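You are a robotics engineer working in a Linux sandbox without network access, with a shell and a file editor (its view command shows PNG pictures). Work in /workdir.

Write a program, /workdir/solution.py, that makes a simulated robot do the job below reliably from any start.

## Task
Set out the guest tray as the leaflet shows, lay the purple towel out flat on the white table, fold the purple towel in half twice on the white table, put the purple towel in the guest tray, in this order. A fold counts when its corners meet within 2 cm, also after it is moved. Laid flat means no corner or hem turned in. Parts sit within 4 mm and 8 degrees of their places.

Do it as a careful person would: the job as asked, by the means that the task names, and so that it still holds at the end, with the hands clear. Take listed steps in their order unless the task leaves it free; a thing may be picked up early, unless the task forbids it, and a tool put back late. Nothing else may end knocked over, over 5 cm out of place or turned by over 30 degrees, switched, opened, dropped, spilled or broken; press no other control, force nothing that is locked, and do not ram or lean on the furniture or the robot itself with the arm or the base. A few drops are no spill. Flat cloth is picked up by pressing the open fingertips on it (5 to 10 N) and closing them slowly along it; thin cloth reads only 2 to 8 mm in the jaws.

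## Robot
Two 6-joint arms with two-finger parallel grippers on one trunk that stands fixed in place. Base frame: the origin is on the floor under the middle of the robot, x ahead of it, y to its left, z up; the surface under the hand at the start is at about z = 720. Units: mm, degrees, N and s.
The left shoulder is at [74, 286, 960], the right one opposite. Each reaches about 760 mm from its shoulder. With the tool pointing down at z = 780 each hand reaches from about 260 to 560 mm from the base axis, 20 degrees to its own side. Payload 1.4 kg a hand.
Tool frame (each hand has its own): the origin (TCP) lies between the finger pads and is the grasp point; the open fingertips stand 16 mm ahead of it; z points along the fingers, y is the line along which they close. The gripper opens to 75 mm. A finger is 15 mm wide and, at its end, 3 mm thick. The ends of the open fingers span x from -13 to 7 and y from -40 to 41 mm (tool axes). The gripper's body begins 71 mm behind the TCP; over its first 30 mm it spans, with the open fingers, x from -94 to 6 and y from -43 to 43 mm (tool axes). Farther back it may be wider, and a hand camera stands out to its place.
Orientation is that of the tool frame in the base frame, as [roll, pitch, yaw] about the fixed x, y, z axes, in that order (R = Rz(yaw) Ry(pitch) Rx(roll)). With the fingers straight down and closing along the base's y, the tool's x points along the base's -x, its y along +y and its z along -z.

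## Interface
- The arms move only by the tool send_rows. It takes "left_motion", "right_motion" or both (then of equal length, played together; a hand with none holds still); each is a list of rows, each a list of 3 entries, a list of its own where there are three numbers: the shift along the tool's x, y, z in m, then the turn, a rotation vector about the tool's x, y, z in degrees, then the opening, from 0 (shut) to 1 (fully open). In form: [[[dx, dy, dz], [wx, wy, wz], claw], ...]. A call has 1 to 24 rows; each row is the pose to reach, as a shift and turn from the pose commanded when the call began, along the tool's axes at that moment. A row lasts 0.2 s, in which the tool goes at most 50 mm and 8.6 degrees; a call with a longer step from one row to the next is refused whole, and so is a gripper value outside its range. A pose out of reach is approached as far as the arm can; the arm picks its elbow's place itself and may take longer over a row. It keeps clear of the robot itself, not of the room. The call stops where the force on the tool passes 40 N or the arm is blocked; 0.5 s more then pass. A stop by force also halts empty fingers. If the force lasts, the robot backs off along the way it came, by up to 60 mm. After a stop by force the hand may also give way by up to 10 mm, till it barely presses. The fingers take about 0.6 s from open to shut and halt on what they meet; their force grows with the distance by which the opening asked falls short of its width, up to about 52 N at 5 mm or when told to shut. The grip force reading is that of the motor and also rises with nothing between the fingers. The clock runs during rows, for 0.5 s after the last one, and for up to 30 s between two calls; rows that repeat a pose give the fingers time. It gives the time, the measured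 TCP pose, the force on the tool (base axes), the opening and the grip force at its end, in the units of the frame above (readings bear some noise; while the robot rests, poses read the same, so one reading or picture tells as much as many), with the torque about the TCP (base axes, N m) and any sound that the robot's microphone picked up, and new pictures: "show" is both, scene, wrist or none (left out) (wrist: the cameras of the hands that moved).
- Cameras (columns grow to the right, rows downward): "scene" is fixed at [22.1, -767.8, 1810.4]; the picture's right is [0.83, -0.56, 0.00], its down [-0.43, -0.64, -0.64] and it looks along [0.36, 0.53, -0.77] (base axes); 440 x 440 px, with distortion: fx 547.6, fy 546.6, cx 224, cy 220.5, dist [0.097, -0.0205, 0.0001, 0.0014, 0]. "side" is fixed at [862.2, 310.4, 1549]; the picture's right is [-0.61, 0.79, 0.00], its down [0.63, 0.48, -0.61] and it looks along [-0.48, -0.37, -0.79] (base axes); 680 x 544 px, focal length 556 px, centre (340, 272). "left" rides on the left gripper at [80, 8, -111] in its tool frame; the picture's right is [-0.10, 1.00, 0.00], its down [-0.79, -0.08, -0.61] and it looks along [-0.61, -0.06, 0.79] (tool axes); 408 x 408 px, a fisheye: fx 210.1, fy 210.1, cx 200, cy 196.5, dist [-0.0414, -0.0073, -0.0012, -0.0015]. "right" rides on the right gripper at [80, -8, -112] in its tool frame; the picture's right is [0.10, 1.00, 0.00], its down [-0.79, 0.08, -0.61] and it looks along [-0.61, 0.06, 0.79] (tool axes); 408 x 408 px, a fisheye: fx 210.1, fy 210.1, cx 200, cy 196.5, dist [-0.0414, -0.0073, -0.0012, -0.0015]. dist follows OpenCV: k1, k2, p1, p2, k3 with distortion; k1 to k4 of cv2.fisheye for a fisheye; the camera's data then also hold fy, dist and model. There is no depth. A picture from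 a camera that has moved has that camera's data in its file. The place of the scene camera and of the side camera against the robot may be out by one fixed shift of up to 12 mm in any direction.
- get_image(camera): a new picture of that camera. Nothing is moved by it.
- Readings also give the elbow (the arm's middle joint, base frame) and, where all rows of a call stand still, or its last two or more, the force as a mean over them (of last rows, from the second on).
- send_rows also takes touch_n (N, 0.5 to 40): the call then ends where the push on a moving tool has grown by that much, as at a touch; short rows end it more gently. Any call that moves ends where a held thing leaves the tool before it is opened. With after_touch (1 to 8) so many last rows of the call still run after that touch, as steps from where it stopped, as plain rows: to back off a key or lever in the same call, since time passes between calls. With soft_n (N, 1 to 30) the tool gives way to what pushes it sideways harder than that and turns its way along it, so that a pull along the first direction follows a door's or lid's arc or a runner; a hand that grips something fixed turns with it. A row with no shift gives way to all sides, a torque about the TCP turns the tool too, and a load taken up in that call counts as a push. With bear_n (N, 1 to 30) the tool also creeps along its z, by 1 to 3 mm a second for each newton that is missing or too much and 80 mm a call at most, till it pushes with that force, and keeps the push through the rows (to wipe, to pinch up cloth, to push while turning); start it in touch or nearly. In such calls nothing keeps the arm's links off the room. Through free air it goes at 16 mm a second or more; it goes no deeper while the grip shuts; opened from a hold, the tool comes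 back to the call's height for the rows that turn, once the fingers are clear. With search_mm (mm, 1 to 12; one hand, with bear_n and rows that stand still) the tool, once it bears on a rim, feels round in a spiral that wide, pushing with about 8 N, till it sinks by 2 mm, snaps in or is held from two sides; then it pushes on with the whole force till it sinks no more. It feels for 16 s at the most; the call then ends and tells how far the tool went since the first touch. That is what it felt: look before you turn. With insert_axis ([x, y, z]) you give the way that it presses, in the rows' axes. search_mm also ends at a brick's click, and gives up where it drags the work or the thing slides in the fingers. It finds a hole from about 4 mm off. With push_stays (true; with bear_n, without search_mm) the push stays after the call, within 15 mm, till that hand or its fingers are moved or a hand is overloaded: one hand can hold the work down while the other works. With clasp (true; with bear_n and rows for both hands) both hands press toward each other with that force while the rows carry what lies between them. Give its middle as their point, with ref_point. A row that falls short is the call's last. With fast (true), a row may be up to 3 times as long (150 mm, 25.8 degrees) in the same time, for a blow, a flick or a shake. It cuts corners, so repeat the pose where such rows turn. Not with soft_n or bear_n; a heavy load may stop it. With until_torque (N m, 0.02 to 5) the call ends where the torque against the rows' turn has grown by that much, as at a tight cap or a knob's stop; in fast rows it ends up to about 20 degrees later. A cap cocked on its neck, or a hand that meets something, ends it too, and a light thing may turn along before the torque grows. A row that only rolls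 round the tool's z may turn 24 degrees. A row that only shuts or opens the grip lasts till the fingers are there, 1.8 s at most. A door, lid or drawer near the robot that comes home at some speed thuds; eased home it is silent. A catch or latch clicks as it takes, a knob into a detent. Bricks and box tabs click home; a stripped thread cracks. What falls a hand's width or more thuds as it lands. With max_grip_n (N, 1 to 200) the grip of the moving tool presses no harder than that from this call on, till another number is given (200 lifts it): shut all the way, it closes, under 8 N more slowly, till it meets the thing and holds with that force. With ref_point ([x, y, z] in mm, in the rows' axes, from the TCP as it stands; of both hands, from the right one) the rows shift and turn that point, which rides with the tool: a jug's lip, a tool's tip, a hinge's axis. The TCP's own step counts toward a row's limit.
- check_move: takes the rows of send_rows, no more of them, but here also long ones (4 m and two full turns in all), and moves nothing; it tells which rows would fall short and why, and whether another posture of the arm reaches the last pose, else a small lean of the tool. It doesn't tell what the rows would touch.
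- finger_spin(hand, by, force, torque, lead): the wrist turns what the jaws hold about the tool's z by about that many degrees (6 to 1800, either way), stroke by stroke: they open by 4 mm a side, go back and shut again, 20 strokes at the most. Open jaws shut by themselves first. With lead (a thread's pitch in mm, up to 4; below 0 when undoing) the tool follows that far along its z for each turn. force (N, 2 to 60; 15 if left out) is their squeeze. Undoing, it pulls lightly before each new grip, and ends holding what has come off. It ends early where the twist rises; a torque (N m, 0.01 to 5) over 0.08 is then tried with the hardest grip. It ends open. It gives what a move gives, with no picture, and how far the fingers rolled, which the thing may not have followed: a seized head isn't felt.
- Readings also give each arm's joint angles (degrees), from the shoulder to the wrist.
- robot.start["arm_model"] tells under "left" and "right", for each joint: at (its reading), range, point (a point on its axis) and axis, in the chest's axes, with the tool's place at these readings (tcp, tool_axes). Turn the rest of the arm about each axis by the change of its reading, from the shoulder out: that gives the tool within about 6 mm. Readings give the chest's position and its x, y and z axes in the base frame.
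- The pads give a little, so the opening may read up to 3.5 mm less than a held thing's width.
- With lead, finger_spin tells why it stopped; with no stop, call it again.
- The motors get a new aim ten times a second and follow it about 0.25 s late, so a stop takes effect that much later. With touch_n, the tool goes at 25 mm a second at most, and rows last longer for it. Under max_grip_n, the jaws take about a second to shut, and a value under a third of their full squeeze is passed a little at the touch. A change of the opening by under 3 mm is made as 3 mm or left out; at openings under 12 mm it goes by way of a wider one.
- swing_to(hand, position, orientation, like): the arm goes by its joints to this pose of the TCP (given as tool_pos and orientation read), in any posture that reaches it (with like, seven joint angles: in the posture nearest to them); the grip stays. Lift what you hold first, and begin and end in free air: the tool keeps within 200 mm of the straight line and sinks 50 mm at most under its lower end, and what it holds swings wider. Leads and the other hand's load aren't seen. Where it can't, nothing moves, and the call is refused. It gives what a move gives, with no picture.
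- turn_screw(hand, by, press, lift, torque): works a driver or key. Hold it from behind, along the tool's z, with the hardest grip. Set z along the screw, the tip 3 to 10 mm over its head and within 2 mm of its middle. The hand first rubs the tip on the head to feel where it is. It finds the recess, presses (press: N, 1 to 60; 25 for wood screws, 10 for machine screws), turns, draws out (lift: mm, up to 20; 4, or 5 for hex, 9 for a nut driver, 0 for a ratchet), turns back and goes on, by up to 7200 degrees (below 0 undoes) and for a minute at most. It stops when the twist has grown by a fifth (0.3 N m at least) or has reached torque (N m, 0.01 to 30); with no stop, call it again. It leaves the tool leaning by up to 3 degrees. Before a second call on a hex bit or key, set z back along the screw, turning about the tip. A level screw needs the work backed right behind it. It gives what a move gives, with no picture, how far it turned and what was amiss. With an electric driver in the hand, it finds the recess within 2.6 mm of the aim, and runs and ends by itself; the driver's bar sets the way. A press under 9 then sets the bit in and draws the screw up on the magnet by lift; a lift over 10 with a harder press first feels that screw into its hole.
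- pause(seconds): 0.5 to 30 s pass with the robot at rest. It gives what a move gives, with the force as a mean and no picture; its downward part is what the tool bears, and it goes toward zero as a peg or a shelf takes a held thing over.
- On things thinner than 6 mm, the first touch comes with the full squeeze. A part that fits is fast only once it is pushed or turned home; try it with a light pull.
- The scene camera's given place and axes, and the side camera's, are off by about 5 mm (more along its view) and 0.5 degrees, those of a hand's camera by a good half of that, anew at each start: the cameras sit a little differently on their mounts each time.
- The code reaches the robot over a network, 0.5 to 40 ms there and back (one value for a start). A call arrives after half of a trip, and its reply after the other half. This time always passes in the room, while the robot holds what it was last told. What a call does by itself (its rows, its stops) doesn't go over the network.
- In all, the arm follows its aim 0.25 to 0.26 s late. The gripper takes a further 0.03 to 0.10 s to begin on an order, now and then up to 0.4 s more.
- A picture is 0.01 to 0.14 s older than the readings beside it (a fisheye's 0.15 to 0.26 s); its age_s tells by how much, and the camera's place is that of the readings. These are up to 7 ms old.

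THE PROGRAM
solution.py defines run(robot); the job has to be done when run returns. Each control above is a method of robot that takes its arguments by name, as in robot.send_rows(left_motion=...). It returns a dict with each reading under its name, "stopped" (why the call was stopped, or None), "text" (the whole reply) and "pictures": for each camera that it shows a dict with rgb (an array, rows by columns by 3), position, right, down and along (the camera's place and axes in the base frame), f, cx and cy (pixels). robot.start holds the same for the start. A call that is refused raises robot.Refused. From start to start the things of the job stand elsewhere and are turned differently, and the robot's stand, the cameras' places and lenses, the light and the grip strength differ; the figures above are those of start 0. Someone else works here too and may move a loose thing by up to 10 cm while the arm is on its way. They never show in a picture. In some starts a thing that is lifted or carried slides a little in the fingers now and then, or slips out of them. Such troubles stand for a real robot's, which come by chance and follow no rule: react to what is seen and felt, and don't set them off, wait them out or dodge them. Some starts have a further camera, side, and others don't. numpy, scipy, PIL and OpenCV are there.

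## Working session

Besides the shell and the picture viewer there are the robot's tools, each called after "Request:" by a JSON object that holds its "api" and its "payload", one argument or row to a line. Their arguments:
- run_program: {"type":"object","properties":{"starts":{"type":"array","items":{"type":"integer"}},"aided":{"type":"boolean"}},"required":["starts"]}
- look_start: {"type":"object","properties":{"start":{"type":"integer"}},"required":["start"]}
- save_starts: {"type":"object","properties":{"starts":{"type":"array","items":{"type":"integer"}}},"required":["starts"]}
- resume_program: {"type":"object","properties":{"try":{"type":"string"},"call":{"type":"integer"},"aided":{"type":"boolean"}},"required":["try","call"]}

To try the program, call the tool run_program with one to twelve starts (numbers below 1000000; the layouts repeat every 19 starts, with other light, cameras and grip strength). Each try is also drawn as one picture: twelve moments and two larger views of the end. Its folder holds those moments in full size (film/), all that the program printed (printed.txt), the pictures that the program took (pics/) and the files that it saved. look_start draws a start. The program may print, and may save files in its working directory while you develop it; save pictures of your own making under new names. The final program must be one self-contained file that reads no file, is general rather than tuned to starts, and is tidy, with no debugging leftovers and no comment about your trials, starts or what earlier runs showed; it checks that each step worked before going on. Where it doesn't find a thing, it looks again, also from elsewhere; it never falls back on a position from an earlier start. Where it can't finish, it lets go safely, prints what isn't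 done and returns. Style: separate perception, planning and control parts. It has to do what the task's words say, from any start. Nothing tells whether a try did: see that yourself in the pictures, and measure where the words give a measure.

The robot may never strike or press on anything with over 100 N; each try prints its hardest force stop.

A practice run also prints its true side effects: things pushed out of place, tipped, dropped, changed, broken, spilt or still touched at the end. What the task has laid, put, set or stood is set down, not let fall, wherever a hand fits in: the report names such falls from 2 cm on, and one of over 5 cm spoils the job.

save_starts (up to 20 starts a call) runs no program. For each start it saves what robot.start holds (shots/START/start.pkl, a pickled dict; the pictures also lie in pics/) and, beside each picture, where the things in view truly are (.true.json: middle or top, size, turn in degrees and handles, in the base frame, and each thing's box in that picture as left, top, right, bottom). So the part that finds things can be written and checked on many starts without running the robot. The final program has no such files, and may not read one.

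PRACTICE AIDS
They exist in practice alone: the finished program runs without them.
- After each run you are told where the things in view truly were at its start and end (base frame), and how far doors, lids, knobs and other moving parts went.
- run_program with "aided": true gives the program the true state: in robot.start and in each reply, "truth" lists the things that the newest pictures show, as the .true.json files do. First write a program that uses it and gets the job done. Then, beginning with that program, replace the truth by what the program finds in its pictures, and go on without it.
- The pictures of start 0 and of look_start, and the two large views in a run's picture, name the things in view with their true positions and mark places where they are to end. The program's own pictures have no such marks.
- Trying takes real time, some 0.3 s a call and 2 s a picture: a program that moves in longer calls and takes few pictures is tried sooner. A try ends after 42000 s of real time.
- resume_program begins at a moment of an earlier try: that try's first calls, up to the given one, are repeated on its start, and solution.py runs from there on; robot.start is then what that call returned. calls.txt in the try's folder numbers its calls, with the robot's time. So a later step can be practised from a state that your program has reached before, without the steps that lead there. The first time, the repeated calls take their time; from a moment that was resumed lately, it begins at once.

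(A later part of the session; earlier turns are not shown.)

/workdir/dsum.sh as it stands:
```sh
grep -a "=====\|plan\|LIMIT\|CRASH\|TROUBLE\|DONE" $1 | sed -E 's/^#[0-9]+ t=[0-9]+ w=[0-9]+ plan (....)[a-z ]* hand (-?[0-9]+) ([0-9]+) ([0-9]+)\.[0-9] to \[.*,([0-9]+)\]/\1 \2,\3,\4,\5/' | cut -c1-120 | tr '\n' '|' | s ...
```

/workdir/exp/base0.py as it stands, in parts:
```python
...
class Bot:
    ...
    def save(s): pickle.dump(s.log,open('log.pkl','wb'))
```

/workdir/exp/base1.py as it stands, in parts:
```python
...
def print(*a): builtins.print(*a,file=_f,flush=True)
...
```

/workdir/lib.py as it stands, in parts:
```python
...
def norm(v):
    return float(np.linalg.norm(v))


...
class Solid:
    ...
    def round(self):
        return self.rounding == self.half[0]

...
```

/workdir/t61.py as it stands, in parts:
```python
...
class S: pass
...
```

```bash
cd /workdir && for r in 033 036 040 041; do echo "-- $r"; python t45.py $r FOLD2 | tail -n +2 | cut -c1-110; done; cat src/g_kinematics.py
```

```text
-- 033
 38 w3.9/7.0 1:[8,-5,6|2,35,11] w6.6/8.6 F[4,1,5|-2,-5,16|-1,-5,24]=8
 40 w6.7/2.9 1:[3,-3,4|-3,23,14] w7.4/8.3 F[4,1,5|3,-1,11|2,2,27]=4
 41 w4.0/4.0 1:[7,-14,5|-6,40,11] w8.8/8.4,5.0,8.8 F[7,-13,5|-13,-29,12|0,-3,14]=32
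 42 w9.0/3.1 1:[3,2,5|3,23,12] w6.2/4.3,11.8 F[2,5,5|-9,12,12|-13,-1,30]=16
 43 w7.4/2.8 1:[0,-2,6|0,27,14] w7.4/9.9 F[-1,3,5|-3,-5,11|-5,0,27]=8
 44 w4.0/2.8 1:[6,-5,5|3,29,11] w7.0/6.6 F[5,1,5|6,-3,11|1,5,24]=9
 45 ight hand can't reach [515. 205. 870.]
 46 w7.1/3.1 1:[6,-2,4|-2,20,12] w8.0/7.1 F[5,3,5|5,-1,11|1,4,24]=6
 47 w6.3/7.3 1:[6,2,12|7,24,9] w6.6/8.2 F[6,4,9|-8,16,10|-13,9,27]=20
 48 w3.9/3.1 1:[4,-1,5|-17,33,22] w6.0/6.0 F[4,0,5|6,-23,10|10,-5,28]=24
 51 w7.7/6.8 1:[6,-8,5|4,21,14] w7.9/7.9 F[4,-4,4|6,1,11|3,1,24]=6
 54 w4.1/5.1 1:[6,1,4|3,28,11] w6.1/7.8 F[6,5,5|10,10,11|14,4,22]=15
-- 036
 95 w7.5/2.9 1:[1,-6,6|1,19,12] w8.4/7.7 F[0,-4,6|-8,-4,12|-12,-9,27]=15
 97 w7.8/3.3 1:[3,-9,7|0,24,14] w7.0/8.5 F[2,-7,6|-2,-8,12|-5,-4,27]=8
 98 w3.8/7.0 1:[3,-18,5|4,33,14] w5.9/7.3 F[2,-13,6|0,-3,15|-7,-9,21]=13
 99 w4.0/4.0 1:[1,-3,6|-3,23,11] w8.6/7.5 F[1,2,6|-4,3,12|1,1,22]=5
100 w3.9/8.1 1:[4,-10,7|3,31,12] w6.0/6.4 F[3,-7,5|-1,-17,12|-5,-11,26]=17
101 w4.0/3.0 1:[-1,-10,7|-7,18,12] w8.6/8.2 F[0,-9,6|-8,-9,12|-6,-3,25]=12
102 w4.1/3.0 1:[-1,-5,6|2,20,12] w8.5/7.4 F[-3,0,6|-3,1,13|5,0,30]=8
103 w4.2/3.4 1:[10,-9,6|-4,18,12] w8.1/7.3 F[7,-3,5|4,-5,11|8,-5,24]=9
104 w7.3/7.0 1:[3,-6,5|4,23,12] w8.3/7.0 F[2,-2,5|9,-11,11|7,-9,23]=14
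105 w3.8/2.8 1:[-1,-6,6|-6,21,13] w7.3/7.3 F[-1,-3,6|-2,-6,12|-2,-7,23]=7
108 w4.2/2.9 1:[2,-9,6|8,29,12] w8.2/6.1,11.8 F[1,-5,6|2,-17,11|-5,-5,26]=17
111 w7.8/3.2 1:[-1,-3,6|-2,11,14] w8.4/9.0 F[-2,0,6|-7,10,12|-3,-1,23]=12
-- 040
133 w4.1/2.8 1:[-3,0,6|-1,18,14] w6.0/6.2 F[-3,6,4|-1,10,12|-8,3,27]=10
135 w4.0/6.5 1:[-3,0,6|-4,14,15] w8.1/7.4 F[-3,0,5|-6,12,12|-2,-2,24]=15
136 w6.4/2.8 1:[-2,-4,6|-1,36,14] w6.2/7.0 F[-4,4,5|-2,-6,11|-5,1,18]=10
137 w4.0/3.3 1:[3,-2,5|-3,23,12] w8.9/6.3,8.2 F[1,3,5|3,10,11|7,4,27]=10
138 w3.7/2.6 1:[-1,1,6|2,34,13] w6.7/8.9 F[-3,5,5|-7,-5,12|-8,-4,18]=11
139 w4.2/3.0 1:[-5,2,6|-2,24,11] w6.1/8.0 F[-7,7,5|-10,8,12|-8,6,25]=13
140 w7.0/3.1 1:[1,3,5|-3,16,13] w6.1/7.8 F[-1,5,5|-6,8,12|-8,10,22]=13
141 w7.6/2.9 1:[4,-1,5|-1,20,12] w7.2/6.5 F[2,2,5|-1,2,12|-2,7,24]=7
142 w3.8/3.7 1:[-1,0,6|11,29,10] w8.2/4.8,7.6 F[-2,3,5|-2,5,13|-14,16,26]=21
143 s camera doesn't show the tray clearly
146 w3.8/3.2 1:[3,0,5|-2,20,12] w6.1/8.5 F[1,2,5|5,5,12|7,-1,22]=7
149 w4.0/2.8 1:[0,0,6|2,26,10] w7.4/7.1 F[-1,6,5|-1,9,11|-5,5,23]=9
-- 041
152 w7.4/7.8 1:[2,-1,11|3,25,12] w8.6/5.3 F[1,1,6|2,4,12|1,-2,24]=6
153 w8.1/2.9 1:[-2,3,6|-2,21,12] w8.7/7.2 F[-3,7,4|6,6,11|11,3,23]=15
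154 w4.0/6.0 1:[-1,-2,11|-1,37,13] w6.0/6.2,1.6,6.4 F[-4,8,7|-12,4,29|-21,1,34]=21
155 w6.4/4.1 1:[0,-1,12|-1,28,12] w7.5/4.3,7.8 F[1,2,6|-4,-7,12|-5,-3,25]=10
156 w6.0/3.1 1:[0,-2,6|-2,25,13] w8.1/9.1 F[-1,0,6|0,-6,12|0,0,23]=6
157 w4.1/3.1 1:[-3,4,5|5,30,12] w3.1/9.9,4.8,5.4 F[-6,13,5|-20,4,12|-28,10,27]=30
159 w8.6/2.9 1:[-4,4,5|1,23,10] w9.0/8.8 F[-4,5,4|-2,5,14|-2,6,22]=6
161 w3.9/3.1 1:[2,1,5|1,26,8] w9.0/4.8,7.3 F[1,6,5|-1,8,13|-4,7,23]=8
162 w4.3/3.5 1:[2,0,5|-1,28,10] w6.2/8.0 F[1,3,6|0,-12,11|-2,-3,27]=15
167 w8.7/2.8 1:[0,-7,6|2,34,13] w7.4/8.4 F[-2,0,5|-1,9,9|-5,11,16]=12
168 w7.2/6.0 1:[2,1,5|2,27,11] w6.2/7.2 F[0,4,5|-18,8,12|-20,2,27]=20
169 w4.0/7.6 1:[0,-10,6|-3,27,14] w6.4/7.2 F[0,-5,6|-6,-13,11|-7,-10,27]=14


# =============================================================================
# The arm's model: kinematics, and how far the true hand is from the read one
# =============================================================================


def read_pose(readings, side):
    axes = Rotation.from_euler("xyz", readings[side + "_orientation"], degrees=True).as_matrix()
    return Pose(readings[side + "_tool_pos"], axes)


class ArmModel:
    """An arm's chain with its errors: joint offsets, sag under its weight, and shifts at the base and the hand."""

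    SPREAD = np.r_[[5.0], [3.0] * 5, [0.7] * 3, [15.0] * 3, [4.0] * 3, [1.0] * 3]
    USUAL = np.r_[np.zeros(6), 1.0, -1.3, 1.3, np.zeros(9)]
    UNEXPLAINED = np.diag(vec(0.6, 0.6, 0.6, 0.12, 0.12, 0.12) ** 2)
    FRICTION_LAG = vec(0.16, 0.43, 0.33, 0.16, 0.2, 0.27)
    # The readings are unreliable near a straight elbow and near the stop of the wrist's pitch.
    KEEP_OFF = np.array([[0, 0], [0, 0], [39, 0], [0, -6], [0, 0], [0, 0]])
    STIFFNESS = vec(80.0, 70.0, 80.0, 22.0, 16.0, 16.0)

    def __init__(self, start, side):
        model = start["arm_model"][side]
        self.moving = [i for i, axis in enumerate(model["axis"]) if norm(axis) > 0.5]
        self.zero = np.array(model["at"])[self.moving]
        self.limits = np.array(model["range"])[self.moving] + self.KEEP_OFF
        self.points = np.array(model["point"])[self.moving]
        self.axes = np.array([unit(model["axis"][i]) for i in self.moving])
        self.chest = Pose(start["chest position"], np.array(start["chest axes"]).T)
        self.tool = Pose(model["tcp"], Rotation.from_matrix(np.array(model["tool_axes"]).T).as_matrix())
        self.errors = self.USUAL.copy()
        self.sightings = []

    @property
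    def base(self):
        return self.chest.outward(self.points[0])

    def chain(self, joints):
        """The read pose of the hand, and a point on each joint's axis with that axis."""
        frame, points, axes = self.chest, [], []
        for point, axis, angle in zip(self.points, self.axes, joints - self.zero):
            points.append(frame.outward(point))
            axes.append(frame.R @ axis)
            rotation = turn(axis * angle)
            frame = frame @ Pose(point - rotation @ point, rotation)
        return frame @ self.tool, np.array(points), np.array(axes)

    def true_chain(self, joints, errors=None):
        errors = self.errors if errors is None else errors
        hand, points, axes = self.chain(joints)
        levers = np.array([points[4], points[4], hand.p]) - points[1:4]
        weight = (axes[1:4, 1] * levers[:, 0] - axes[1:4, 0] * levers[:, 1]) / 300.0
        hand, points, axes = self.chain(joints + errors[:6] + np.r_[0, weight * errors[6:9], 0, 0])
        return hand.shifted(errors[9:12]) @ Pose(errors[12:15], turn(errors[15:])), points + errors[9:12], axes

    def lead(self, joints, slack, press):
        """Degrees by which the aim must be ahead of each joint, against its friction and to press down."""
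        hand, points, axes = self.chain(joints)
        torques = -press * np.cross(axes, hand.outward(UP * FINGERTIP) - points)[:, 2] / 1000
        return self.FRICTION_LAG * slack + np.degrees(torques / self.STIFFNESS)

    def solve(self, target, joints, chain=None):
        """Joint angles near the given ones that put the hand at the target; None if there are none."""
        for _ in range(25):
            hand, points, axes = (chain or self.true_chain)(joints)
            miss = hand.step_to(target)
            if norm(miss) < 0.03:
                return joints
            slopes = np.vstack([np.radians(np.cross(axes, hand.p - points)).T, axes.T])
            step = np.linalg.solve(slopes.T @ slopes + 1e-3 * np.eye(6), slopes.T @ miss)
            joints = joints + step * min(1.0, 25.0 / np.abs(step).max())
        return None

    def room(self, target):
        """Degrees that the tightest joint has left with the hand at the target; negative if out of reach."""
        outward = heading(target.p - self.base)
        sense = self.axes[0, 2]
        rest = self.zero[0] + sense * wrap(outward - heading(self.tool.p - self.points[0]))
        roll = self.zero[5] + np.sign(self.axes[5, 2]) * wrap(
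            heading(target.R[:, 1]) - heading(self.tool.R[:, 1]) - sense * (rest - self.zero[0]))
        joints = self.solve(target, vec(rest, 35.0, 90.0, 45.0, 90.0, roll))
        if joints is None:
            return -1.0
        return self.to_stops(joints).min()

    def to_stops(self, joints):
        """Degrees that each joint has left, whether it is where it reads or where it seems to be."""
        both = np.array([joints, joints + self.errors[:6]])
        return np.minimum(both - self.limits[:, 0], self.limits[:, 1] - both).min(axis=0)

    def joints_of(self, readings, side):
        """Joint angles that agree with the finer reading of the tool's pose."""
        rough = np.array(readings[side + "_joint angles"], float)[self.moving]
        fine = self.solve(read_pose(readings, side), rough, self.chain)
        return rough if fine is None else fine

    def learn(self, joints, mount, camera, information):
        """Takes in a camera pose that a picture has shown."""
        covariance = 0.5 * np.linalg.inv(information + 1e-5 * np.eye(6)) + self.UNEXPLAINED
        weight = np.linalg.cholesky(np.linalg.inv(covariance)).T
        self._refit(lambda errors: weight @ (self.true_chain(joints, errors)[0] @ mount).step_to(camera))

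    def learn_height(self, joints, point, z):
        """Takes in the height at which a point of the hand has touched."""
        self._refit(lambda errors: (z - self.true_chain(joints, errors)[0].outward([point])[:, 2]) / 0.7)

    def _refit(self, miss):
        steps = 0.05 * np.eye(len(self.errors))
        for _ in range(3):
            here = miss(self.errors)
            slopes = np.stack([(here - miss(self.errors + step)) / 0.05 for step in steps], axis=1)
            newest = (slopes, here + slopes @ self.errors)
            rows = np.vstack([s[0] for s in self.sightings + [newest]] + [np.diag(1 / self.SPREAD)])
            sides = np.concatenate([s[1] for s in self.sightings + [newest]] + [self.USUAL / self.SPREAD])
            self.errors = np.linalg.lstsq(rows, sides, rcond=None)[0]
        self.sightings.append(newest)
```

```bash
cd /workdir && cat src/d_tray.py | sed -n 1,100p
```

```text
# =============================================================================
# Perception: the tray
# =============================================================================


def on_floor(xy, yaw=0.0, z=0.0):
    return Pose(at_height(xy, z), turn([0, 0, yaw]))


def bamboo(view):
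    return view.coloured(33, 15, 0.36, 45)


def tray_ridges():
    """Points on the tops of the tray's walls and rings, with the way across and the half width there."""
    ridges = []
    x, y = TRAY_HALF - TRAY_WALL / 2
    for first, last in (((-x, -y), (-x, y)), ((x, -y), (x, y)), ((-x, -y), (x, -y)), ((-x, y), (x, y)),
                        ((-x, DIVIDER_Y), (x, DIVIDER_Y))):
        along = unit(np.subtract(last, first))
        for length in np.arange(8.0, norm(np.subtract(last, first)) - 6, 6.0):
            ridges.append([*(first + along * length), TRAY_TOP, along[1], -along[0], 0, TRAY_WALL / 2])
    for middle, radius, top in [(ring, 17.9, 748.0) for ring in BOTTLE_RINGS] + [(JAR_RING, 26.7, 746.2)]:
        for angle in range(0, 360, 12):
            ridges.append([*(middle + direction(angle) * radius), top, *direction(angle), 0, 1.5])
    ridges = np.array(ridges)
    return ridges[:, :3], ridges[:, 3:6], ridges[:, 6]


RIDGES = tray_ridges()


def fit_tray(view, tray, spread, reaches):
    """The shift and turn of the camera that lays the tray's ridges on those in the picture."""
    points, across, half_widths = tray.outward(RIDGES[0]), RIDGES[1] @ tray.R.T, RIDGES[2]
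    warmth = view.rgb[..., 0] - 0.7 * view.rgb[..., 2]
    wood = bamboo(view)

    def edges_at(values):
        camera = view.camera.nudged(values)
        pixels = view.project(points, camera)
        normals = outward_normals(pixels, view.project(points + np.cross(across, UP), camera))
        along = np.c_[-normals[:, 1], normals[:, 0]]
        scale = np.abs(np.sum((view.project(points + across, camera) - pixels) * normals, axis=1))
        half = np.maximum(half_widths * scale, 0.9)

        def rate(spots):
            def level(offset):
                return sum(sample(warmth, spots + (normals * offset[:, None] + along * k)[:, None]) for k in (-1, 0, 1)) / 3

            flanks = [np.maximum(level(side * (half - 0.8)) - level(side * (half + 0.9)) + 3, 0) for side in (1, -1)]
            ridge = 2 * np.sqrt(flanks[0] * flanks[1]) - 11
            return np.minimum(ridge, 55) * (sample(wood, spots) > 0.3) * view.shows(spots)

        return lambda v: view.project(points, view.camera.nudged(v)), normals, view.shows(pixels), rate

    return fit_edges(edges_at, spread, reaches)


def search_tray(view, yaws=(0.0,)):
    """Rough pose of the tray: the best match of its shape in a map of what is bamboo; None if there is none."""
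    cell = 6.0
    xs, ys = np.arange(0.0, 900.0, cell), np.arange(-750.0, 450.0, cell)
    grid = np.stack(np.meshgrid(xs, ys, [TRAY_TOP - 8], indexing="ij"), axis=-1)[:, :, 0]
    pixels = view.project(grid)
    evidence = (2 * sample(bamboo(view), pixels) - 1) * (1 - sample(view.unknown(), pixels))
    around = np.stack(np.meshgrid(*[np.arange(-40, 41) * cell] * 2, [0.0], indexing="ij"), axis=-1)[:, :, 0]
    best, pose = 0.3, None
    for yaw in yaws:
        outside = (np.abs(on_floor((0, 0), yaw).inward(around)[..., :2]) - TRAY_HALF).max(axis=-1)
        shape = np.where(outside < 0, 1.0, np.where(outside < 30, -1.0, 0.0)).astype(np.float32)
        match = cv2.filter2D(evidence, -1, shape / np.abs(shape).sum(), borderType=cv2.BORDER_CONSTANT)
        i, j = np.unravel_index(match.argmax(), match.shape)
        if match[i, j] > best:
            best, pose = match[i, j], on_floor((xs[i], ys[j]), yaw)
    return pose


def match_tray_area(view, tray):
    """The camera's pose that lays the tray's area on the bamboo in the picture, good to a few pixels."""
    flat = np.stack(np.meshgrid(np.arange(-175.0, 180, 10), np.arange(-195.0, 200, 10)), axis=-1).reshape(-1, 2)
    inside = np.all(np.abs(flat) < TRAY_HALF + 2, axis=1)
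    points = tray.outward(np.c_[flat, np.full(len(flat), TRAY_TOP - 4)])
    known = 1 - view.unknown()
    values = np.zeros(6)
    for blur in (8.0, 4.0, 2.0):
        wood = cv2.GaussianBlur(bamboo(view) * known, (0, 0), blur) / (cv2.GaussianBlur(known, (0, 0), blur) + 1e-3)
        seen = sample(known, view.project(points, view.camera.nudged(values))) > 0.9

        def misses(v):
            return np.r_[sample(wood, view.project(points[seen], view.camera.nudged(v))) - inside[seen],
                         v / vec(25, 25, 10, 5, 5, 5)]

        for _ in range(5):
            slopes = np.stack([(misses(values + e) - misses(values - e)) / (2 * e.sum())
                               for e in np.diag([2, 2, 2, 0.5, 0.5, 0.5])], axis=1)
            values = values - np.linalg.solve(slopes.T @ slopes, slopes.T @ misses(values))
    return view.camera.nudged(values)
```

```bash
cd /workdir && for s in 171 177; do echo == $s; awk '/TOWEL FLAT/{p=1} /TOWEL FOLD1/{print; p=0} p' runs/045_start$s/out.txt | sed -E 's/^#[0-9]+ t=[0-9]+ w=[0-9]+ //' | cut -c1-200; done; echo; echo == 041 156;  awk '/TOWEL FLAT/{p=1} /TOWEL FOLD1/{print; p=0} p' runs/041_start156/out.txt | sed -E 's/^#[0-9]+ t=[0-9]+ w=[0-9]+ //' | cut -c1-200; ls runs/041_start156 | head -20
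```

```text
== 171
TOWEL FLAT [[690, 149, 727], [659, 414, 723], [246, 370, 725], [279, 99, 723]] sides [266 415 273 414] top 728.0 open 1.0
corner [286,103] [285,106] TRUE [[690,149,727],[659,414,723],[246,370,725],[279,99,723]] 1.0
corner [252,373] [247,368] TRUE [[690,149,727],[659,414,723],[246,370,725],[279,99,723]] 1.0
touched [288,137,729] [-1,-1,6] | [253,348,725] [-2,0,9] |
pressed [289,137,729] [-1,-2,7] | [252,348,725] [-1,1,7] |
touch right 728.6 [-1,-2,7]
touch left 724.7 [-1,1,7]
pinched [302,138,727] [-2,-2,10] 3.7 | [271,352,721] [-2,0,11] 3.1 |
goal [510,131] [530,152]
goal [482,393] [487,413] TRUE [[523,145,727],[484,412,723],[240,357,970],[265,112,940]] 0.66
goal [530,152] [529,146]
goal [487,413] [486,407] TRUE [[523,145,727],[484,412,723],[417,395,807],[447,174,775]] 0.53
short (np.float64(15.0),73) (np.float64(24.1),70)
goal [529,146] [529,145]
goal [486,407] [486,407] TRUE [[523,145,727],[484,412,723],[436,389,807],[459,171,773]] 0.52
short (np.float64(7.6),62) (np.float64(10.6),52)
goal [529,145] [529,145]
goal [486,407] [486,406] TRUE [[523,145,727],[484,412,723],[443,391,806],[463,167,768]] 0.51
short (np.float64(4.9),58) (np.float64(4.5),44)
low [0,0,3] [-1,-1,1]
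survey [[512,144],[489,406],[271,399],[321,118]] [193,217] [286,263] TRUE [[522,144,726],[484,412,723],[491,404,728],[526,179,736]] 0.51
TOWEL FOLD1 [[522, 144, 726], [484, 412, 723], [491, 404, 728], [526, 179, 736]] sides [270  11 227  36] top 764.0 open 0.51
== 177
TOWEL FLAT [[666, 70, 727], [663, 339, 723], [247, 333, 725], [258, 59, 723]] sides [269 416 274 408] top 727.0 open 1.0
corner [265,63] [263,65] TRUE [[666,70,727],[663,339,723],[247,333,725],[258,59,723]] 1.0
corner [255,337] [247,335] TRUE [[666,70,727],[663,339,723],[247,333,725],[258,59,723]] 1.0
touched [268,94,728] [-1,-2,7] | [251,315,725] [-3,2,14] |
pressed [268,94,727] [0,0,9] | [251,315,725] [0,2,11] |
touch right 727.1 [0,0,9]
touch left 725.4 [0,2,11]
pinched [280,94,726] [-1,-2,10] 8.3 | [273,316,721] [-1,2,11] 2.9 |
goal [498,67] [517,82]
goal [496,336] [504,353] TRUE [[513,79,727],[504,349,723],[249,322,960],[249,70,937]] 0.67
goal [517,82] [518,79]
goal [504,353] [502,345] TRUE [[513,79,727],[504,349,723],[432,337,802],[434,111,785]] 0.53
short (np.float64(14.6),74) (np.float64(22.5),70)
goal [518,79] [518,79]
goal [502,345] [502,344] TRUE [[513,79,727],[504,349,723],[450,332,802],[447,109,780]] 0.51
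short (np.float64(6.9),61) (np.float64(10.4),53)
goal [518,79] [518,79]
goal [502,344] [503,344] TRUE [[513,79,727],[504,349,723],[457,331,802],[450,106,771]] 0.51
short (np.float64(6.6),60) (np.float64(4.2),46)
low [2,2,3] [-1,0,1]
survey [[514,78],[500,340],[292,362],[311,77]] [202,209] [285,262] TRUE [[513,77,725],[504,348,723],[504,340,729],[520,115,738]] 0.5
TOWEL FOLD1 [[513, 77, 725], [504, 348, 723], [504, 340, 729], [520, 115, 738]] sides [271  10 225  40] top 752.0 open 0.5

== 041 156
TOWEL FLAT [[667, 52, 727], [667, 321, 723], [251, 318, 725], [261, 45, 723]] sides [269 416 273 406] top 728.0 open 1.0
corner [268,48] [265,52] TRUE [[667,52,727],[667,321,723],[251,318,725],[261,45,723]] 1.0
corner [258,321] [256,322] TRUE [[667,52,727],[667,321,723],[251,318,725],[261,45,723]] 1.0
touched [271,83,728] [0,0,7] | [259,301,722] [-2,1,8] |
pressed [271,82,727] [0,-2,8] | [258,302,722] [-2,1,14] |
touch right 726.9 [0,-2,8]
touch left 721.9 [-2,1,14]
pinched [282,81,723] [-1,-2,10] 6.0 | [277,301,721] [-2,2,12] 3.1 |
goal [498,53] [508,55]
goal [496,318] [503,322] TRUE [[509,49,727],[500,318,723],[251,306,959],[242,50,939]] 0.64
goal [508,55] [509,43]
goal [503,322] [502,319] TRUE [[509,49,727],[500,318,723],[430,316,801],[422,92,791]] 0.53
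short right loop 5.7 stripe 5.4 tip 76 77 791 w 3.9
short left loop 33.7 stripe 32.7 tip 70 11 785 w 2.9
goal [509,43] [509,41]
goal [502,319] [501,319] TRUE [[509,49,727],[500,318,723],[448,311,797],[433,78,787]] 0.52
short right loop 6.7 stripe 5.3 tip 64 64 785 w 3.9
short left loop 17.3 stripe 23.0 tip 52 17 782 w 2.9
goal [509,41] [510,41]
goal [501,319] [501,319] TRUE [[509,49,727],[500,318,723],[461,311,798],[434,78,785]] 0.51
short right loop 6.7 stripe 5.2 tip 63 64 783 w 3.9
short left loop 2.8 stripe 10.7 tip 40 18 782 w 2.9
low [0,-1,1] [-1,0,2]
low [0,-1,1] [-1,0,2]
goal [510,41] [508,39]
goal [501,319] [501,325] TRUE [[509,48,727],[500,318,723],[474,312,756],[459,76,743]] 0.5
short right loop 7.0 stripe 0.4 tip 41 64 741 w 3.9
short left loop -1.0 stripe 7.8 tip 26 23 740 w 2.9
survey [[509,50],[495,315],[288,329],[298,46]] [211,208] [282,266] TRUE [[509,48,726],[500,318,723],[500,316,729],[506,73,739]] 0.5
TOWEL FOLD1 [[509, 48, 726], [500, 318, 723], [500, 316, 729], [506, 73, 739]] sides [270   6 243  28] top 754.0 open 0.5
calls.txt
film
film.png
log.pkl
out.txt
pics
printed.txt
solution.py
state136.pkl
```

```bash
cd /workdir && awk '/^class Edge|^class Fold/{p=1} /^class Carry/{p=0} p' runs/041_start156/solution.py | head -120; awk '/    # Folding/{p=1} /^# ======/{if(p&&n++)exit} p' runs/041_start156/solution.py | head -90; grep -n "TUNE" runs/041_start156/solution.py | head -20
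```

```text
class Edge:
    """The towel is pinched beside two corners: one finger stands on the table and one on the cloth, `bite`
    from the edge, and they shut on the tuck that rises between them."""

    def __init__(self, towel, layers, ends):
        self.layers, self.ends, self.hems, self.way = layers, ends, towel.hems, towel.ahead
        self.bite = TUNE["bite", layers]
        self.opening = self.bite + TUNE["outside", layers]
        self.top = TABLE + layers * LAYER
        self.follow = self.opening / 4

    def side(self, end):
        return left_of(self.way) * end.flank

    def inward(self, end):
        return self.way * end.inward

    def yaw(self, end):
        return heading(self.way) + end.yaw

    def pinch_pose(self, end):
        middle = end.corner + self.inward(end) * (self.bite - self.opening / 2) - self.side(end) * end.inset
        return tips_level_at(end.arm.model, at_height(middle, TABLE + TUNE["level", self.layers]), self.yaw(end), end.lean,
                             self.inward(end) * TUNE["tilt", self.layers])


class Fold(Edge):
    """The near edge is lifted and laid over onto the far edge. Its tucks unroll the way that it is carried."""

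    def __init__(self, towel, layers, place, left, right):
        super().__init__(towel, layers, [End(right, towel.near_right, -1, 90.0, *TUNE["right", layers], least=LEAST_CLOTH[layers]),
                                         End(left, towel.near_left, 1, 90.0, *TUNE["left", layers], least=LEAST_CLOTH[layers])])
        self.length = TOWEL_LENGTH if layers == 1 else TOWEL_WIDTH
        self.free = self.length / 2 - self.bite
        self.hover = 58.0 if layers == 1 else 48.0
        self.middle = towel.middle + self.way * (place.fold_lines[layers] - towel.middle[0]) / self.way[0]

    def raised(self):
        """Poses that lift the edge and draw the rest of the cloth till its middle is near the fold's line."""
        span = norm(self.ends[0].arm.tip[:2] - self.ends[-1].arm.tip[:2]) + sum(end.inset for end in self.ends)
        poses = {}
        for end in self.ends:
            place = self.middle - self.way * 38 + self.side(end) * (span / 2 - end.inset)
            end.goal = place + self.way * (self.length / 2 + 38) + self.side(end) * end.inset
            high = tips_at(end.arm.model, at_height(place, TABLE + 1.42 * self.free - 19), self.yaw(end), end.lean)
            poses[end.arm] = [end.arm.pose.shifted(UP * 30), high]
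        return poses

    def square_to_goals(self):
        self.way = left_of(unit(self.ends[0].goal - self.ends[1].goal))

    def pose(self, end, short, height):
        place = end.goal - self.way * short - self.side(end) * end.inset + left_of(self.way) * end.drift
        return tips_at(end.arm.model, at_height(place, self.top + height), self.yaw(end), end.lean)

    def arc(self, end):
        """Keeps the lifted cloth just slack enough that the fold doesn't roll beyond the middle."""
        heights = np.linspace(self.free, self.hover, 4)
        return [self.pose(end, height + self.bite + spare + TUNE['back', self.layers, end.flank], height) for height, spare in zip(heights, (22, 4, -8, -17))]


1369:        self.bite = TUNE["bite", layers]
1370:        self.opening = self.bite + TUNE["outside", layers]
1385:        return tips_level_at(end.arm.model, at_height(middle, TABLE + TUNE["level", self.layers]), self.yaw(end), end.lean,
1386:                             self.inward(end) * TUNE["tilt", self.layers])
1393:        super().__init__(towel, layers, [End(right, towel.near_right, -1, 90.0, *TUNE["right", layers], least=LEAST_CLOTH[layers]),
1394:                                         End(left, towel.near_left, 1, 90.0, *TUNE["left", layers], least=LEAST_CLOTH[layers])])
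1421:        return [self.pose(end, height + self.bite + spare + TUNE['back', self.layers, end.flank], height) for height, spare in zip(heights, (22, 4, -8, -17))]
1433:        inset = TUNE["inset"]
1434:        self.leans = dict(zip((right, left), TUNE["leans", place.right_hand_far]))
1445:        return reach(end.arm.model, point, yaw + end.yaw, lean, direction(yaw) * end.inward * TUNE["tilt", 4])
1468:        return {end.arm: self.in_bay(end, 0.0, TUNE["level", 4], spread) for end in self.ends}
2210:                        fold.ends[0].drift += TUNE["per height"] * np.clip(arm.tip[2] - TABLE - 1.8, -4, 4)
2250:        return (1 - end.trust) * (ahead - end.hover) + end.trust * (by_stripe - TUNE["stripe", end.flank])
2265:            short = {end: TUNE["tip", end.flank] + end.onward for end in fold.ends}
2277:        self.body.move({arm: [arm.pose.shifted(at_height(way * TUNE["sweep"][0], 4))] for arm in arms}, rows=4, dwell=1, opening=44)
2278:        self.body.move({arm: [arm.pose.shifted(at_height(way * TUNE["sweep"][1], 22)), arm.pose.shifted(at_height(way * TUNE["sweep"][1], 110))]
2397:TUNE={"sweep":(22,15),('bite',1):30,('bite',2):44,('outside',1):18,('outside',2):18,('stripe',1):7,('stripe',-1):3,'per height':1.5,
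```

```bash
cd /workdir && sed -n '2185,2290p;2395,2425p' runs/041_start156/solution.py
```

```text
                break
            for arm in arms:
                arm.aim.opening = arm.width
        trace("pinched", *[(arm.tip, arm.force, arm.width) for arm in arms])  #dev
        self.body.shift(arms, UP * 4, rows=2, opening=0, press=0)

    def take_edge(self, fold):
        for end in reversed(fold.ends):
            end.arm.move(fold.pinch_pose(end).shifted(UP * 80), opening=fold.opening)
        self.body.move({end.arm: [fold.pinch_pose(end).shifted(UP * 30)] for end in fold.ends}, dwell=2)
        ends = fold.ends
        for _ in range(3):
            for end in ends if fold.layers < 4 else ():
                lines = ClothSight(end.arm.picture()).corner(end.corner, -fold.inward(end), fold.side(end), fold.top, 22.0, fold.hems)
                trace("corner", end.corner, lines and lines[0].meet(lines[1]), truth=True)  #dev
                if lines is not None:
                    end.corner = lines[0].meet(lines[1])
            poses = {end.arm: fold.pinch_pose(end) for end in ends}
            self.body.move({arm: [pose.shifted(UP * 10)] for arm, pose in poses.items()}, rows=2)
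            self.body.settle({arm: pose.shifted(UP * 10) for arm, pose in poses.items()}, tolerance=2.0, tries=1)
            self.press(poses, PINCH_PRESS)
            for arm in poses:
                if fold.layers == 1 and arm.force[2] > 4:
                    trace("touch", arm.side, round(arm.tip[2], 1), arm.force)  #dev
                    if arm is self.right:
                        fold.ends[0].drift += TUNE["per height"] * np.clip(arm.tip[2] - TABLE - 1.8, -4, 4)
                    arm.learn_touch(TABLE + 1)
            self.pinch({end.arm: fold.inward(end) * fold.follow for end in ends})
            ends = [end for end in ends if end.arm.width < end.least]
            if not ends or _ == 2:
                return
            self.body.shift([end.arm for end in ends], UP * -3, rows=2, press=PULL_PRESS)
            self.spread({end.arm: poses[end.arm] for end in ends}, fold.opening)
        raise Trouble("the towel's edge isn't in the fingers")

    def spread(self, poses, opening):
        """Undoes a pinch: the fingers open while they press, back to where they stood, and rise."""
        self.body.move({arm: [at_level(pose, arm.stand.p[2])] for arm, pose in poses.items()}, rows=7, dwell=1, opening=opening)
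        trace("spread", *[(arm.tip, arm.force) for arm in poses])  #dev
        self.body.shift(list(poses), UP * 7, rows=2, press=0)
        self.body.move({arm: [pose.shifted(UP * 32)] for arm, pose in poses.items()}, dwell=2)

    def find_goals(self, fold, reach):
        sights = {}
        for end in fold.ends:
            sights[end] = ClothSight(end.arm.picture())
            lines = sights[end].corner(end.goal, fold.way, fold.side(end), fold.top, reach, fold.hems)
            trace("goal", end.goal, lines and lines[0].meet(lines[1]), truth=end is fold.ends[-1])  #dev
            if lines is not None:
                end.goal = lines[0].meet(lines[1])
        fold.square_to_goals()
        return sights

    def shortfall(self, fold, end, sight):
        """By how much the edge would stay short of its goal if it were laid down now."""
        ahead = (end.goal - end.arm.tip[:2]) @ fold.way
        inside = end.goal - fold.side(end) * 45
        loop = sight.edge(inside - fold.way * fold.length / 2, -fold.way, 60.0, fold.top + 3 * fold.layers, 30.0)
        by_loop = loop and 2 * (-loop.beyond(inside) - fold.length / 2 + 4)
        expected = 2 * STRIPE_PITCH + (0.8 * by_loop if loop else 15)
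        stripe = fold.layers == 1 and sight.stripe(inside - fold.way * expected, fold.way, 60.0, fold.top + 6, 24.0) or None
        by_stripe = stripe and stripe.beyond(inside) - 2 * STRIPE_PITCH
        trace("short", end.arm.side, "loop", by_loop and round(by_loop, 1), "stripe", by_stripe and round(by_stripe, 1), "tip", round(ahead), round((end.goal - end.arm.tip[:2]) @ fold.side(end)), round(end.arm.tip[2]), "w", end.arm.width)  #dev
        if stripe is None:
            return ahead - end.hover
        return (1 - end.trust) * (ahead - end.hover) + end.trust * (by_stripe - TUNE["stripe", end.flank])

    def fold(self, fold):
        self.take_edge(fold)
        self.body.move(fold.raised(), stride=24, swing=6, dwell=2)
        self.find_goals(fold, 45.0)
        self.body.move({end.arm: fold.arc(end) for end in fold.ends}, stride=22, swing=6, dwell=2)
        for reach in (26.0, 14.0, 14.0):
            sights = self.find_goals(fold, reach)
            missing = {end: self.shortfall(fold, end, sights[end]) for end in fold.ends}
            short = {end: (end.goal - end.arm.tip[:2]) @ fold.way - np.clip(missing[end], -8, 20) for end in fold.ends}
            if max(missing.values()) < 8 or fold.layers == 2:
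                break
            self.body.move({end.arm: [fold.pose(end, short[end] + max(3.0, -missing[end]), fold.hover)] for end in fold.ends}, rows=2, dwell=1)
        if fold.layers == 2:
            short = {end: TUNE["tip", end.flank] + end.onward for end in fold.ends}
        lows = {end.arm: fold.pose(end, short[end] - end.onward, 14.0) for end in fold.ends}
        self.body.move({arm: [pose] for arm, pose in lows.items()}, rows=3, dwell=2)
        trace("low", *[(arm.pose.p - pose.p) for arm, pose in lows.items()])  #dev
        self.body.settle(lows, tolerance=2.0, tries=1)
        trace("low", *[(arm.pose.p - pose.p) for arm, pose in lows.items()])  #dev
        sights = self.find_goals(fold, 12.0)  #dev
        [self.shortfall(fold, end, sights[end]) for end in fold.ends]  #dev
        self.unroll([end.arm for end in fold.ends], fold.way)

    def unroll(self, arms, way):
        """Opens the fingers with the trailing one at rest, then lets that one sweep the tuck open."""
        self.body.move({arm: [arm.pose.shifted(at_height(way * TUNE["sweep"][0], 4))] for arm in arms}, rows=4, dwell=1, opening=44)
        self.body.move({arm: [arm.pose.shifted(at_height(way * TUNE["sweep"][1], 22)), arm.pose.shifted(at_height(way * TUNE["sweep"][1], 110))]
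                        for arm in arms}, stride=20)

    def fold_once(self, towel):
        self.fold(Fold(towel, 1, self.place, self.left, self.right))
        self.park_right()
        return self.survey(2, (430,))

    def fold_again(self, towel):
        self.last = Fold(towel, 2, self.place, self.left, self.right)
        self.fold(self.last)
        self.park_right()
        return self.survey(4, (410,))


TUNE={"sweep":(22,15),('bite',1):30,('bite',2):44,('outside',1):18,('outside',2):18,('stripe',1):7,('stripe',-1):3,'per height':1.5,
 ('right',1):(12,30,27,55,.4,16.5),('left',1):(0,20,3,43,.85,12),('right',2):(25,26,-4,0,0,12),('left',2):(-20,26,-1,0,0,12),
 ('back',1,1):0,('back',1,-1):0,('back',2,-1):5,('back',2,1):1,('tip',-1):36,('tip',1):36,('tilt',1):0,('tilt',2):5,('level',1):1,('level',2):2,
 ('outside',4):14,('level',4):7,('tilt',4):7,('bite',4):48,'inset':42,('leans',True):((12,27,8),(25,35,35)),('leans',False):((28,32,8),(20,25,22))}
def fake_towel(rec,w,scene,short=False):
        C=[np.array(rec.truth['purple towel']['own_corners'])[:,:2]];p=w.place
        def rect(c,hx,hy,h=0,hems=(True,False)): return Outline([np.array(c)+turned(vec(a*hx,b*hy),h) for a,b in((1,-1),(1,1),(-1,1),(-1,-1))],1,hems)
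        S=rect((392,p.turned[1]),68,102,0,(False,True))
        seq=[Outline(C[0],1,(True,False)),rect((p.near+205,p.middle),205,135),rect((394,p.middle),102,135),rect((432,p.middle+90),102,135,-43),rect(p.turned,135,102,4,(False,True)),S]
        seq+=[rect(p.stacked+25,68,102,38,(False,True))]+[rect(p.stacked+vec(*eval(os.environ.get('OFF','0,0'))),102,68,p.stacked_heading+float(os.environ.get('DH',0)))]*5
        if C[0][:2,0].mean()<p.far-30: seq.insert(1,rect((p.far-120,p.middle),120,135))
        if short: return seq[-1]
        globals()['find_towel']=lambda *a:seq.pop(0)
        ClothSight.corner=ClothSight.edge=ClothSight.stripe=lambda *a,**k:None;scene.look=lambda a:a.picture()
def experiment(robot):
    rec,body,scene,L,R=begin(robot)
    w=TowelWork(body,scene)
    if rec.fake: fake_towel(rec,w,scene)
    say('variant',(-1,0),'yb',w.place.board_side)
    w.park_right()
    if rec.fake and os.environ.get('SHORT'): t=fake_towel(rec,w,scene,True);L.move(in_reach(L.model,(400,w.place.middle,930),0))
    else:
        t=w.lay_flat();rec.towel('FLAT')
        t=w.fold_once(t);rec.towel('FOLD1')
        t=w.turn_doubled(t);rec.towel('TURNED')
        t=w.fold_again(t);rec.towel('FOLD2')
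        t=w.turn_stack(t);rec.towel('STACKED');rec.state(body,scene)
    say('use C');w.carry(t,scene.tray@Pose(at_height(BAY,TRAY_FLOOR)));w.part_hands();rec.towel('END')
```

```bash
cd /workdir && cat > t98.py <<'E'
import sys,re,glob,numpy as np
for run in sys.argv[1:]:
  for fn in sorted(glob.glob(f'runs/{run}_start*/out.txt')):
    L=open(fn).read().split('\n')
    try: a=next(i for i,l in enumerate(L) if 'TOWEL FLAT' in l);b=next(i for i,l in enumerate(L) if 'TOWEL FOLD1' in l)
    except StopIteration: continue
    fr=next((l[6:] for l in L if l.startswith('frame')),'');S=L[a:b];low=next(i for i,l in enumerate(S) if ' low ' in l)
    G=[l for l in S[:low] if ' goal ' in l][-2:];H=np.array(eval(G[1].split('TRUE ')[1].split(' ')[0]),float);F=np.array(eval(re.search(r'(\[\[.*?\]\])',L[b])[1]),float)
    v=(F[1]-F[0])[:2];v/=np.linalg.norm(v);u=np.array([v[1],-v[0]]);g=[np.array(eval(re.findall(r'(\[-?\d+,-?\d+\])',l)[1])) if len(re.findall(r'(\[-?\d+,-?\d+\])',l.split('TRUE')[0]))>1 else np.zeros(2)*np.nan for l in G]
    c=[l for l in S if ' corner ' in l][:2];C=np.array(eval(c[0].split('TRUE ')[1].split(' ')[0]),float);cs=[np.array(eval(re.findall(r'(\[-?\d+,-?\d+\])',l.split('TRUE')[0])[-1])) for l in c]
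    tz=[l.split()[5] for l in S if ' touch ' in l];w=re.findall(r'\] (\S+) \|',[l for l in S if 'pinched' in l][-1])
    print(fn.split('start')[1][:-8],'cornerErr R',(cs[0]-C[3,:2]).astype(int),'L',(cs[1]-C[2,:2]).astype(int),'goalErr R',g[0]-H[0,:2],'L',g[1]-H[1,:2],'tz',tz,'w',w,'| R hover %d fin %d | L hover %d fin %d'%((H[3]-H[0])[:2]@v,(F[3]-F[0])[:2]@v,(H[2]-H[1])[:2]@v,(F[2]-F[1])[:2]@v),'hd %d'%np.degrees(np.arctan2(u[1],u[0])),fr)
E
python t98.py 041 045 | tr -s ' ' | sed "s/'//g"
```

```text
152 cornerErr R [5 8] L [-2 0] goalErr R [ 4. -7.] L [-1. -3.] tz [726.2, 724.9] w [7.4, 7.8] | R hover 43 fin 24 | L hover -4 fin -1 hd 4 
153 cornerErr R [4 5] L [6 1] goalErr R [ 4. -5.] L [ 0. -4.] tz [723.2, 718.7] w [8.1, 2.9] | R hover 30 fin 21 | L hover -6 fin 3 hd 3 
154 cornerErr R [4 6] L [2 1] goalErr R [-1. -6.] L [-1. -3.] tz [724.4, 722.5] w [4.0, 6.0] | R hover 35 fin 37 | L hover 0 fin -1 hd 0 
155 cornerErr R [4 4] L [3 5] goalErr R [ 1. -2.] L [-1. 2.] tz [723.8, 722.9] w [6.4, 4.1] | R hover 38 fin 28 | L hover -3 fin 0 hd 1 
156 cornerErr R [4 7] L [5 4] goalErr R [ 1. -8.] L [1. 1.] tz [726.9, 721.9] w [6.0, 3.1] | R hover 31 fin 25 | L hover -5 fin -1 hd 1 
157 cornerErr R [7 4] L [3 1] goalErr R [ 4. -4.] L [-2. -2.] tz [724.1, 719.8] w [4.1, 3.1] | R hover 30 fin 29 | L hover -8 fin 4 hd 1 
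159 cornerErr R [6 1] L [ 4 -1] goalErr R [ 7. -7.] L [ 1. -4.] tz [722.7, 723.4] w [8.6, 2.9] | R hover 32 fin 22 | L hover -13 fin 4 hd 3 
161 cornerErr R [4 2] L [ 2 -1] goalErr R [ 5. -6.] L [ 1. -2.] tz [722.3, 724.4] w [3.9, 3.1] | R hover 37 fin 26 | L hover -7 fin 0 hd 3 
162 cornerErr R [6 4] L [6 2] goalErr R [ 3. -6.] L [0. 0.] tz [723.6, 719.8] w [4.3, 3.5] | R hover 33 fin 28 | L hover -7 fin 0 hd 0 
167 cornerErr R [4 7] L [-3 3] goalErr R [ 1. -2.] L [-3. -2.] tz [725.4, 725.0] w [8.7, 2.8] | R hover 29 fin 34 | L hover -12 fin -6 hd -1 
168 cornerErr R [5 4] L [4 2] goalErr R [ 4. -10.] L [-1. -1.] tz [724.9, 722.1] w [7.2, 6.0] | R hover 29 fin 26 | L hover -9 fin 0 hd 0 
169 cornerErr R [5 2] L [-2 6] goalErr R [ 3. -4.] L [-1. 0.] tz [723.3, 726.8] w [4.0, 7.6] | R hover 36 fin 26 | L hover -7 fin -9 hd 0 
171 cornerErr R [6 7] L [ 1 -2] goalErr R [6. 0.] L [ 2. -6.] tz [728.6, 724.7] w [3.7, 3.1] | R hover 30 fin 34 | L hover -15 fin -8 hd 8 [-9. 10. 0.] 0.0
172 cornerErr R [5 3] L [ 2 -3] goalErr R [ 3. -5.] L [-1. -6.] tz [726.1, 722.7] w [3.8, 3.0] | R hover 31 fin 27 | L hover -12 fin 0 hd -4 [ 11. -38. 0.] 0.0
173 cornerErr R [4 6] L [-4 4] goalErr R [ 4. -3.] L [-2. -2.] tz [727.8, 726.2] w [4.2, 8.7] | R hover 31 fin 28 | L hover -14 fin -12 hd 1 [ 11. -30. 0.] 0.0
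174 cornerErr R [6 4] L [7 0] goalErr R [ 3. -1.] L [-1. -2.] tz [727.2, 720.2] w [8.0, 2.9] | R hover 32 fin 34 | L hover -15 fin -8 hd -1 [-7. 10. 0.] 0.0
175 cornerErr R [3 7] L [2 4] goalErr R [ 4. -2.] L [1. 0.] tz [728.4, 725.5] w [7.2, 7.2] | R hover 33 fin 31 | L hover -12 fin -10 hd 0 [-1. 0. 0.] 0.0
176 cornerErr R [5 4] L [-7 8] goalErr R [ 4. -1.] L [-2. 1.] tz [724.6, 730.9] w [5.8, 3.8] | R hover 36 fin 28 | L hover -13 fin -12 hd 2 [ 5. -76. 0.] 0.0
177 cornerErr R [5 6] L [0 2] goalErr R [5. 0.] L [-1. -5.] tz [727.1, 725.4] w [8.3, 2.9] | R hover 29 fin 37 | L hover -16 fin -7 hd 1 [ 5. 18. 0.] 0.0
178 cornerErr R [6 3] L [5 1] goalErr R [ 3. -7.] L [-1. -3.] tz [724.3, 720.1] w [6.2, 5.6] | R hover 34 fin 25 | L hover -10 fin -5 hd 2 [ -7. -10. 0.] 0.0
179 cornerErr R [5 4] L [-1 4] goalErr R [ 4. -3.] L [-1. -1.] tz [726.3, 725.0] w [7.2, 6.8] | R hover 33 fin 31 | L hover -15 fin -10 hd 1 [ -1. -18. 0.] 0.0
180 cornerErr R [6 4] L [1 0] goalErr R [ 5. -6.] L [0. 0.] tz [726.3, 724.5] w [6.8, 6.4] | R hover 42 fin 40 | L hover -11 fin -6 hd 5 [-5. -4. 0.] 0.0
182 cornerErr R [4 4] L [9 3] goalErr R [ 3. -1.] L [ 1. -1.] tz [726.2, 718.1] w [8.3, 3.2] | R hover 34 fin 31 | L hover -10 fin -9 hd 2 [-7. 30. 0.] 0.0
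```

```bash
cd /workdir && cat > t99.py <<'E'
import sys,re,glob,numpy as np
R=[]
for run in '024 025 032 033 034 035 036 039 040 041 045'.split():
  for fn in sorted(glob.glob(f'runs/{run}_start*/out.txt')):
    T={};W=[];P={}
    for l in open(fn):
        if ' pinched ' in l: W.append([float(x) for x in re.findall(r'\] (\S+) \|',l)])
        m=re.search(r'TOWEL (\w+) (\[\[.*?\]\])',l)
        if m and m[1] not in T: T[m[1]]=np.array(eval(m[2]),float);P[m[1]]=W;W=[]
    if not {'FOLD1','TURNED','FOLD2'}<=set(T): continue
    C=T['FOLD1'];v=(C[1]-C[0])[:2];v/=np.linalg.norm(v);u=np.array([v[1],-v[0]])
    Cb=T['TURNED'];vb=(Cb[1]-Cb[0])[:2];vb/=np.linalg.norm(vb);ub=np.array([vb[1],-vb[0]])
    D=T['FOLD2'][[1,2,3,0]]-T['FOLD2'][1];D=np.c_[D[:,:2]@ub,D[:,:2]@vb,D[:,2]];H=np.linalg.norm(D[:,None,:2]-D[None,:,:2],axis=2).max()
    R.append((int(run),int(fn.split('start')[1][:-8]),(C[3]-C[0])[:2]@v,(C[3]-C[0])[:2]@u,(C[2]-C[1])[:2]@v,(C[2]-C[1])[:2]@u,(Cb[3]-Cb[0])[:2]@vb,D[1,1],D[2,1],D[3,1],D[1,0],D[2,0],D[3,0],H,len(P['FOLD2']),P['FOLD2'][0][0],P['FOLD2'][0][-1],D[3,2],D[2,2]))
R=np.array(R);np.save('tmp/folds.npy',R);np.set_printoptions(precision=1,suppress=True,linewidth=200)
R=R[np.argsort(R[:,2])]
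print(len(R),'cols: b, bT, a, c3-c0 v mean/sd, c0 v, c3 v, u0, P(H<=20), n')
for lo,hi in((0,14),(14,18),(18,22),(22,26),(26,30),(30,35),(35,50)):
    S=R[(R[:,2]>=lo)&(R[:,2]<hi)&(R[:,14]==1)&(abs(R[:,5])<15)];g=S[:,8]-S[:,9]
    print(lo,hi,'b %.1f bT %.1f a %.1f | c3-c0 %.1f sd %.1f | c0 %.1f sd %.1f | c3 %.1f sd %.1f | u0 %.1f sd %.1f | H mean %.1f P20 %.2f n %d'%(S[:,2].mean(),S[:,6].mean(),S[:,4].mean(),g.mean(),g.std(),S[:,9].mean(),S[:,9].std(),S[:,8].mean(),S[:,8].std(),S[:,12].mean(),S[:,12].std(),S[:,13].mean(),(S[:,13]<=20).mean(),len(S)),np.sort(g).astype(int))
S=R[R[:,14]>1];print('retries',len(S),S[:,13].round(),S[:,2].round())
E
python t99.py
```

```text
129 cols: b, bT, a, c3-c0 v mean/sd, c0 v, c3 v, u0, P(H<=20), n
0 14 b 10.8 bT 8.7 a -3.3 | c3-c0 16.8 sd 3.1 | c0 -10.8 sd 6.1 | c3 6.0 sd 4.2 | u0 5.0 sd 5.8 | H mean 17.9 P20 0.71 n 7 [11 14 14 18 19 19 20]
14 18 b 16.0 bT 12.2 a 0.0 | c3-c0 5.6 sd 8.6 | c0 1.5 sd 7.3 | c3 7.1 sd 5.9 | u0 -5.9 sd 5.8 | H mean 13.6 P20 0.89 n 9 [-3 -2 -2 -1  5  6 11 17 20]
18 22 b 19.8 bT 18.4 a -2.6 | c3-c0 1.2 sd 4.6 | c0 0.5 sd 6.0 | c3 1.7 sd 6.4 | u0 -2.2 sd 8.0 | H mean 11.3 P20 0.91 n 22 [-5 -5 -5 -5 -2 -2 -2  0  0  0  1  1  1  2  2  2  3  4  6  6  9 11]
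22 26 b 24.2 bT 22.5 a -3.6 | c3-c0 -1.3 sd 3.9 | c0 -0.7 sd 7.5 | c3 -2.0 sd 8.2 | u0 0.4 sd 8.3 | H mean 11.5 P20 0.88 n 25 [-8 -6 -6 -6 -5 -4 -3 -3 -3 -3 -2 -1 -1 -1  0  0  0  0  1  2  2  3  3  5  6]
26 30 b 27.7 bT 25.8 a -4.8 | c3-c0 -2.6 sd 7.4 | c0 -2.5 sd 7.1 | c3 -5.1 sd 9.5 | u0 -0.9 sd 8.7 | H mean 14.6 P20 0.80 n 20 [-14 -14 -12  -9  -8  -8  -5  -3  -3  -3  -3  -2  -1   0   0   4   5   6  10  11]
30 35 b 32.1 bT 29.5 a -8.8 | c3-c0 -3.3 sd 7.0 | c0 -7.9 sd 6.9 | c3 -11.2 sd 10.0 | u0 3.7 sd 7.2 | H mean 16.4 P20 0.67 n 21 [-16 -12 -10  -9  -8  -7  -7  -6  -6  -6  -2  -2  -2  -1   0   0   1   1   5  10  12]
35 50 b 37.9 bT 34.6 a -6.6 | c3-c0 -2.2 sd 9.8 | c0 -7.6 sd 4.9 | c3 -9.8 sd 11.0 | u0 1.8 sd 5.7 | H mean 16.6 P20 0.83 n 6 [-14  -9  -7   0   0  16]
retries 19 [13. 25. 18. 11.  6. 11. 16. 10. 25.  8. 10. 65. 17. 21. 30.  8. 21. 17. 32.] [14. 15. 18. 18. 22. 23. 23. 23. 25. 26. 28. 29. 29. 29. 30. 35. 37. 38. 40.]
```

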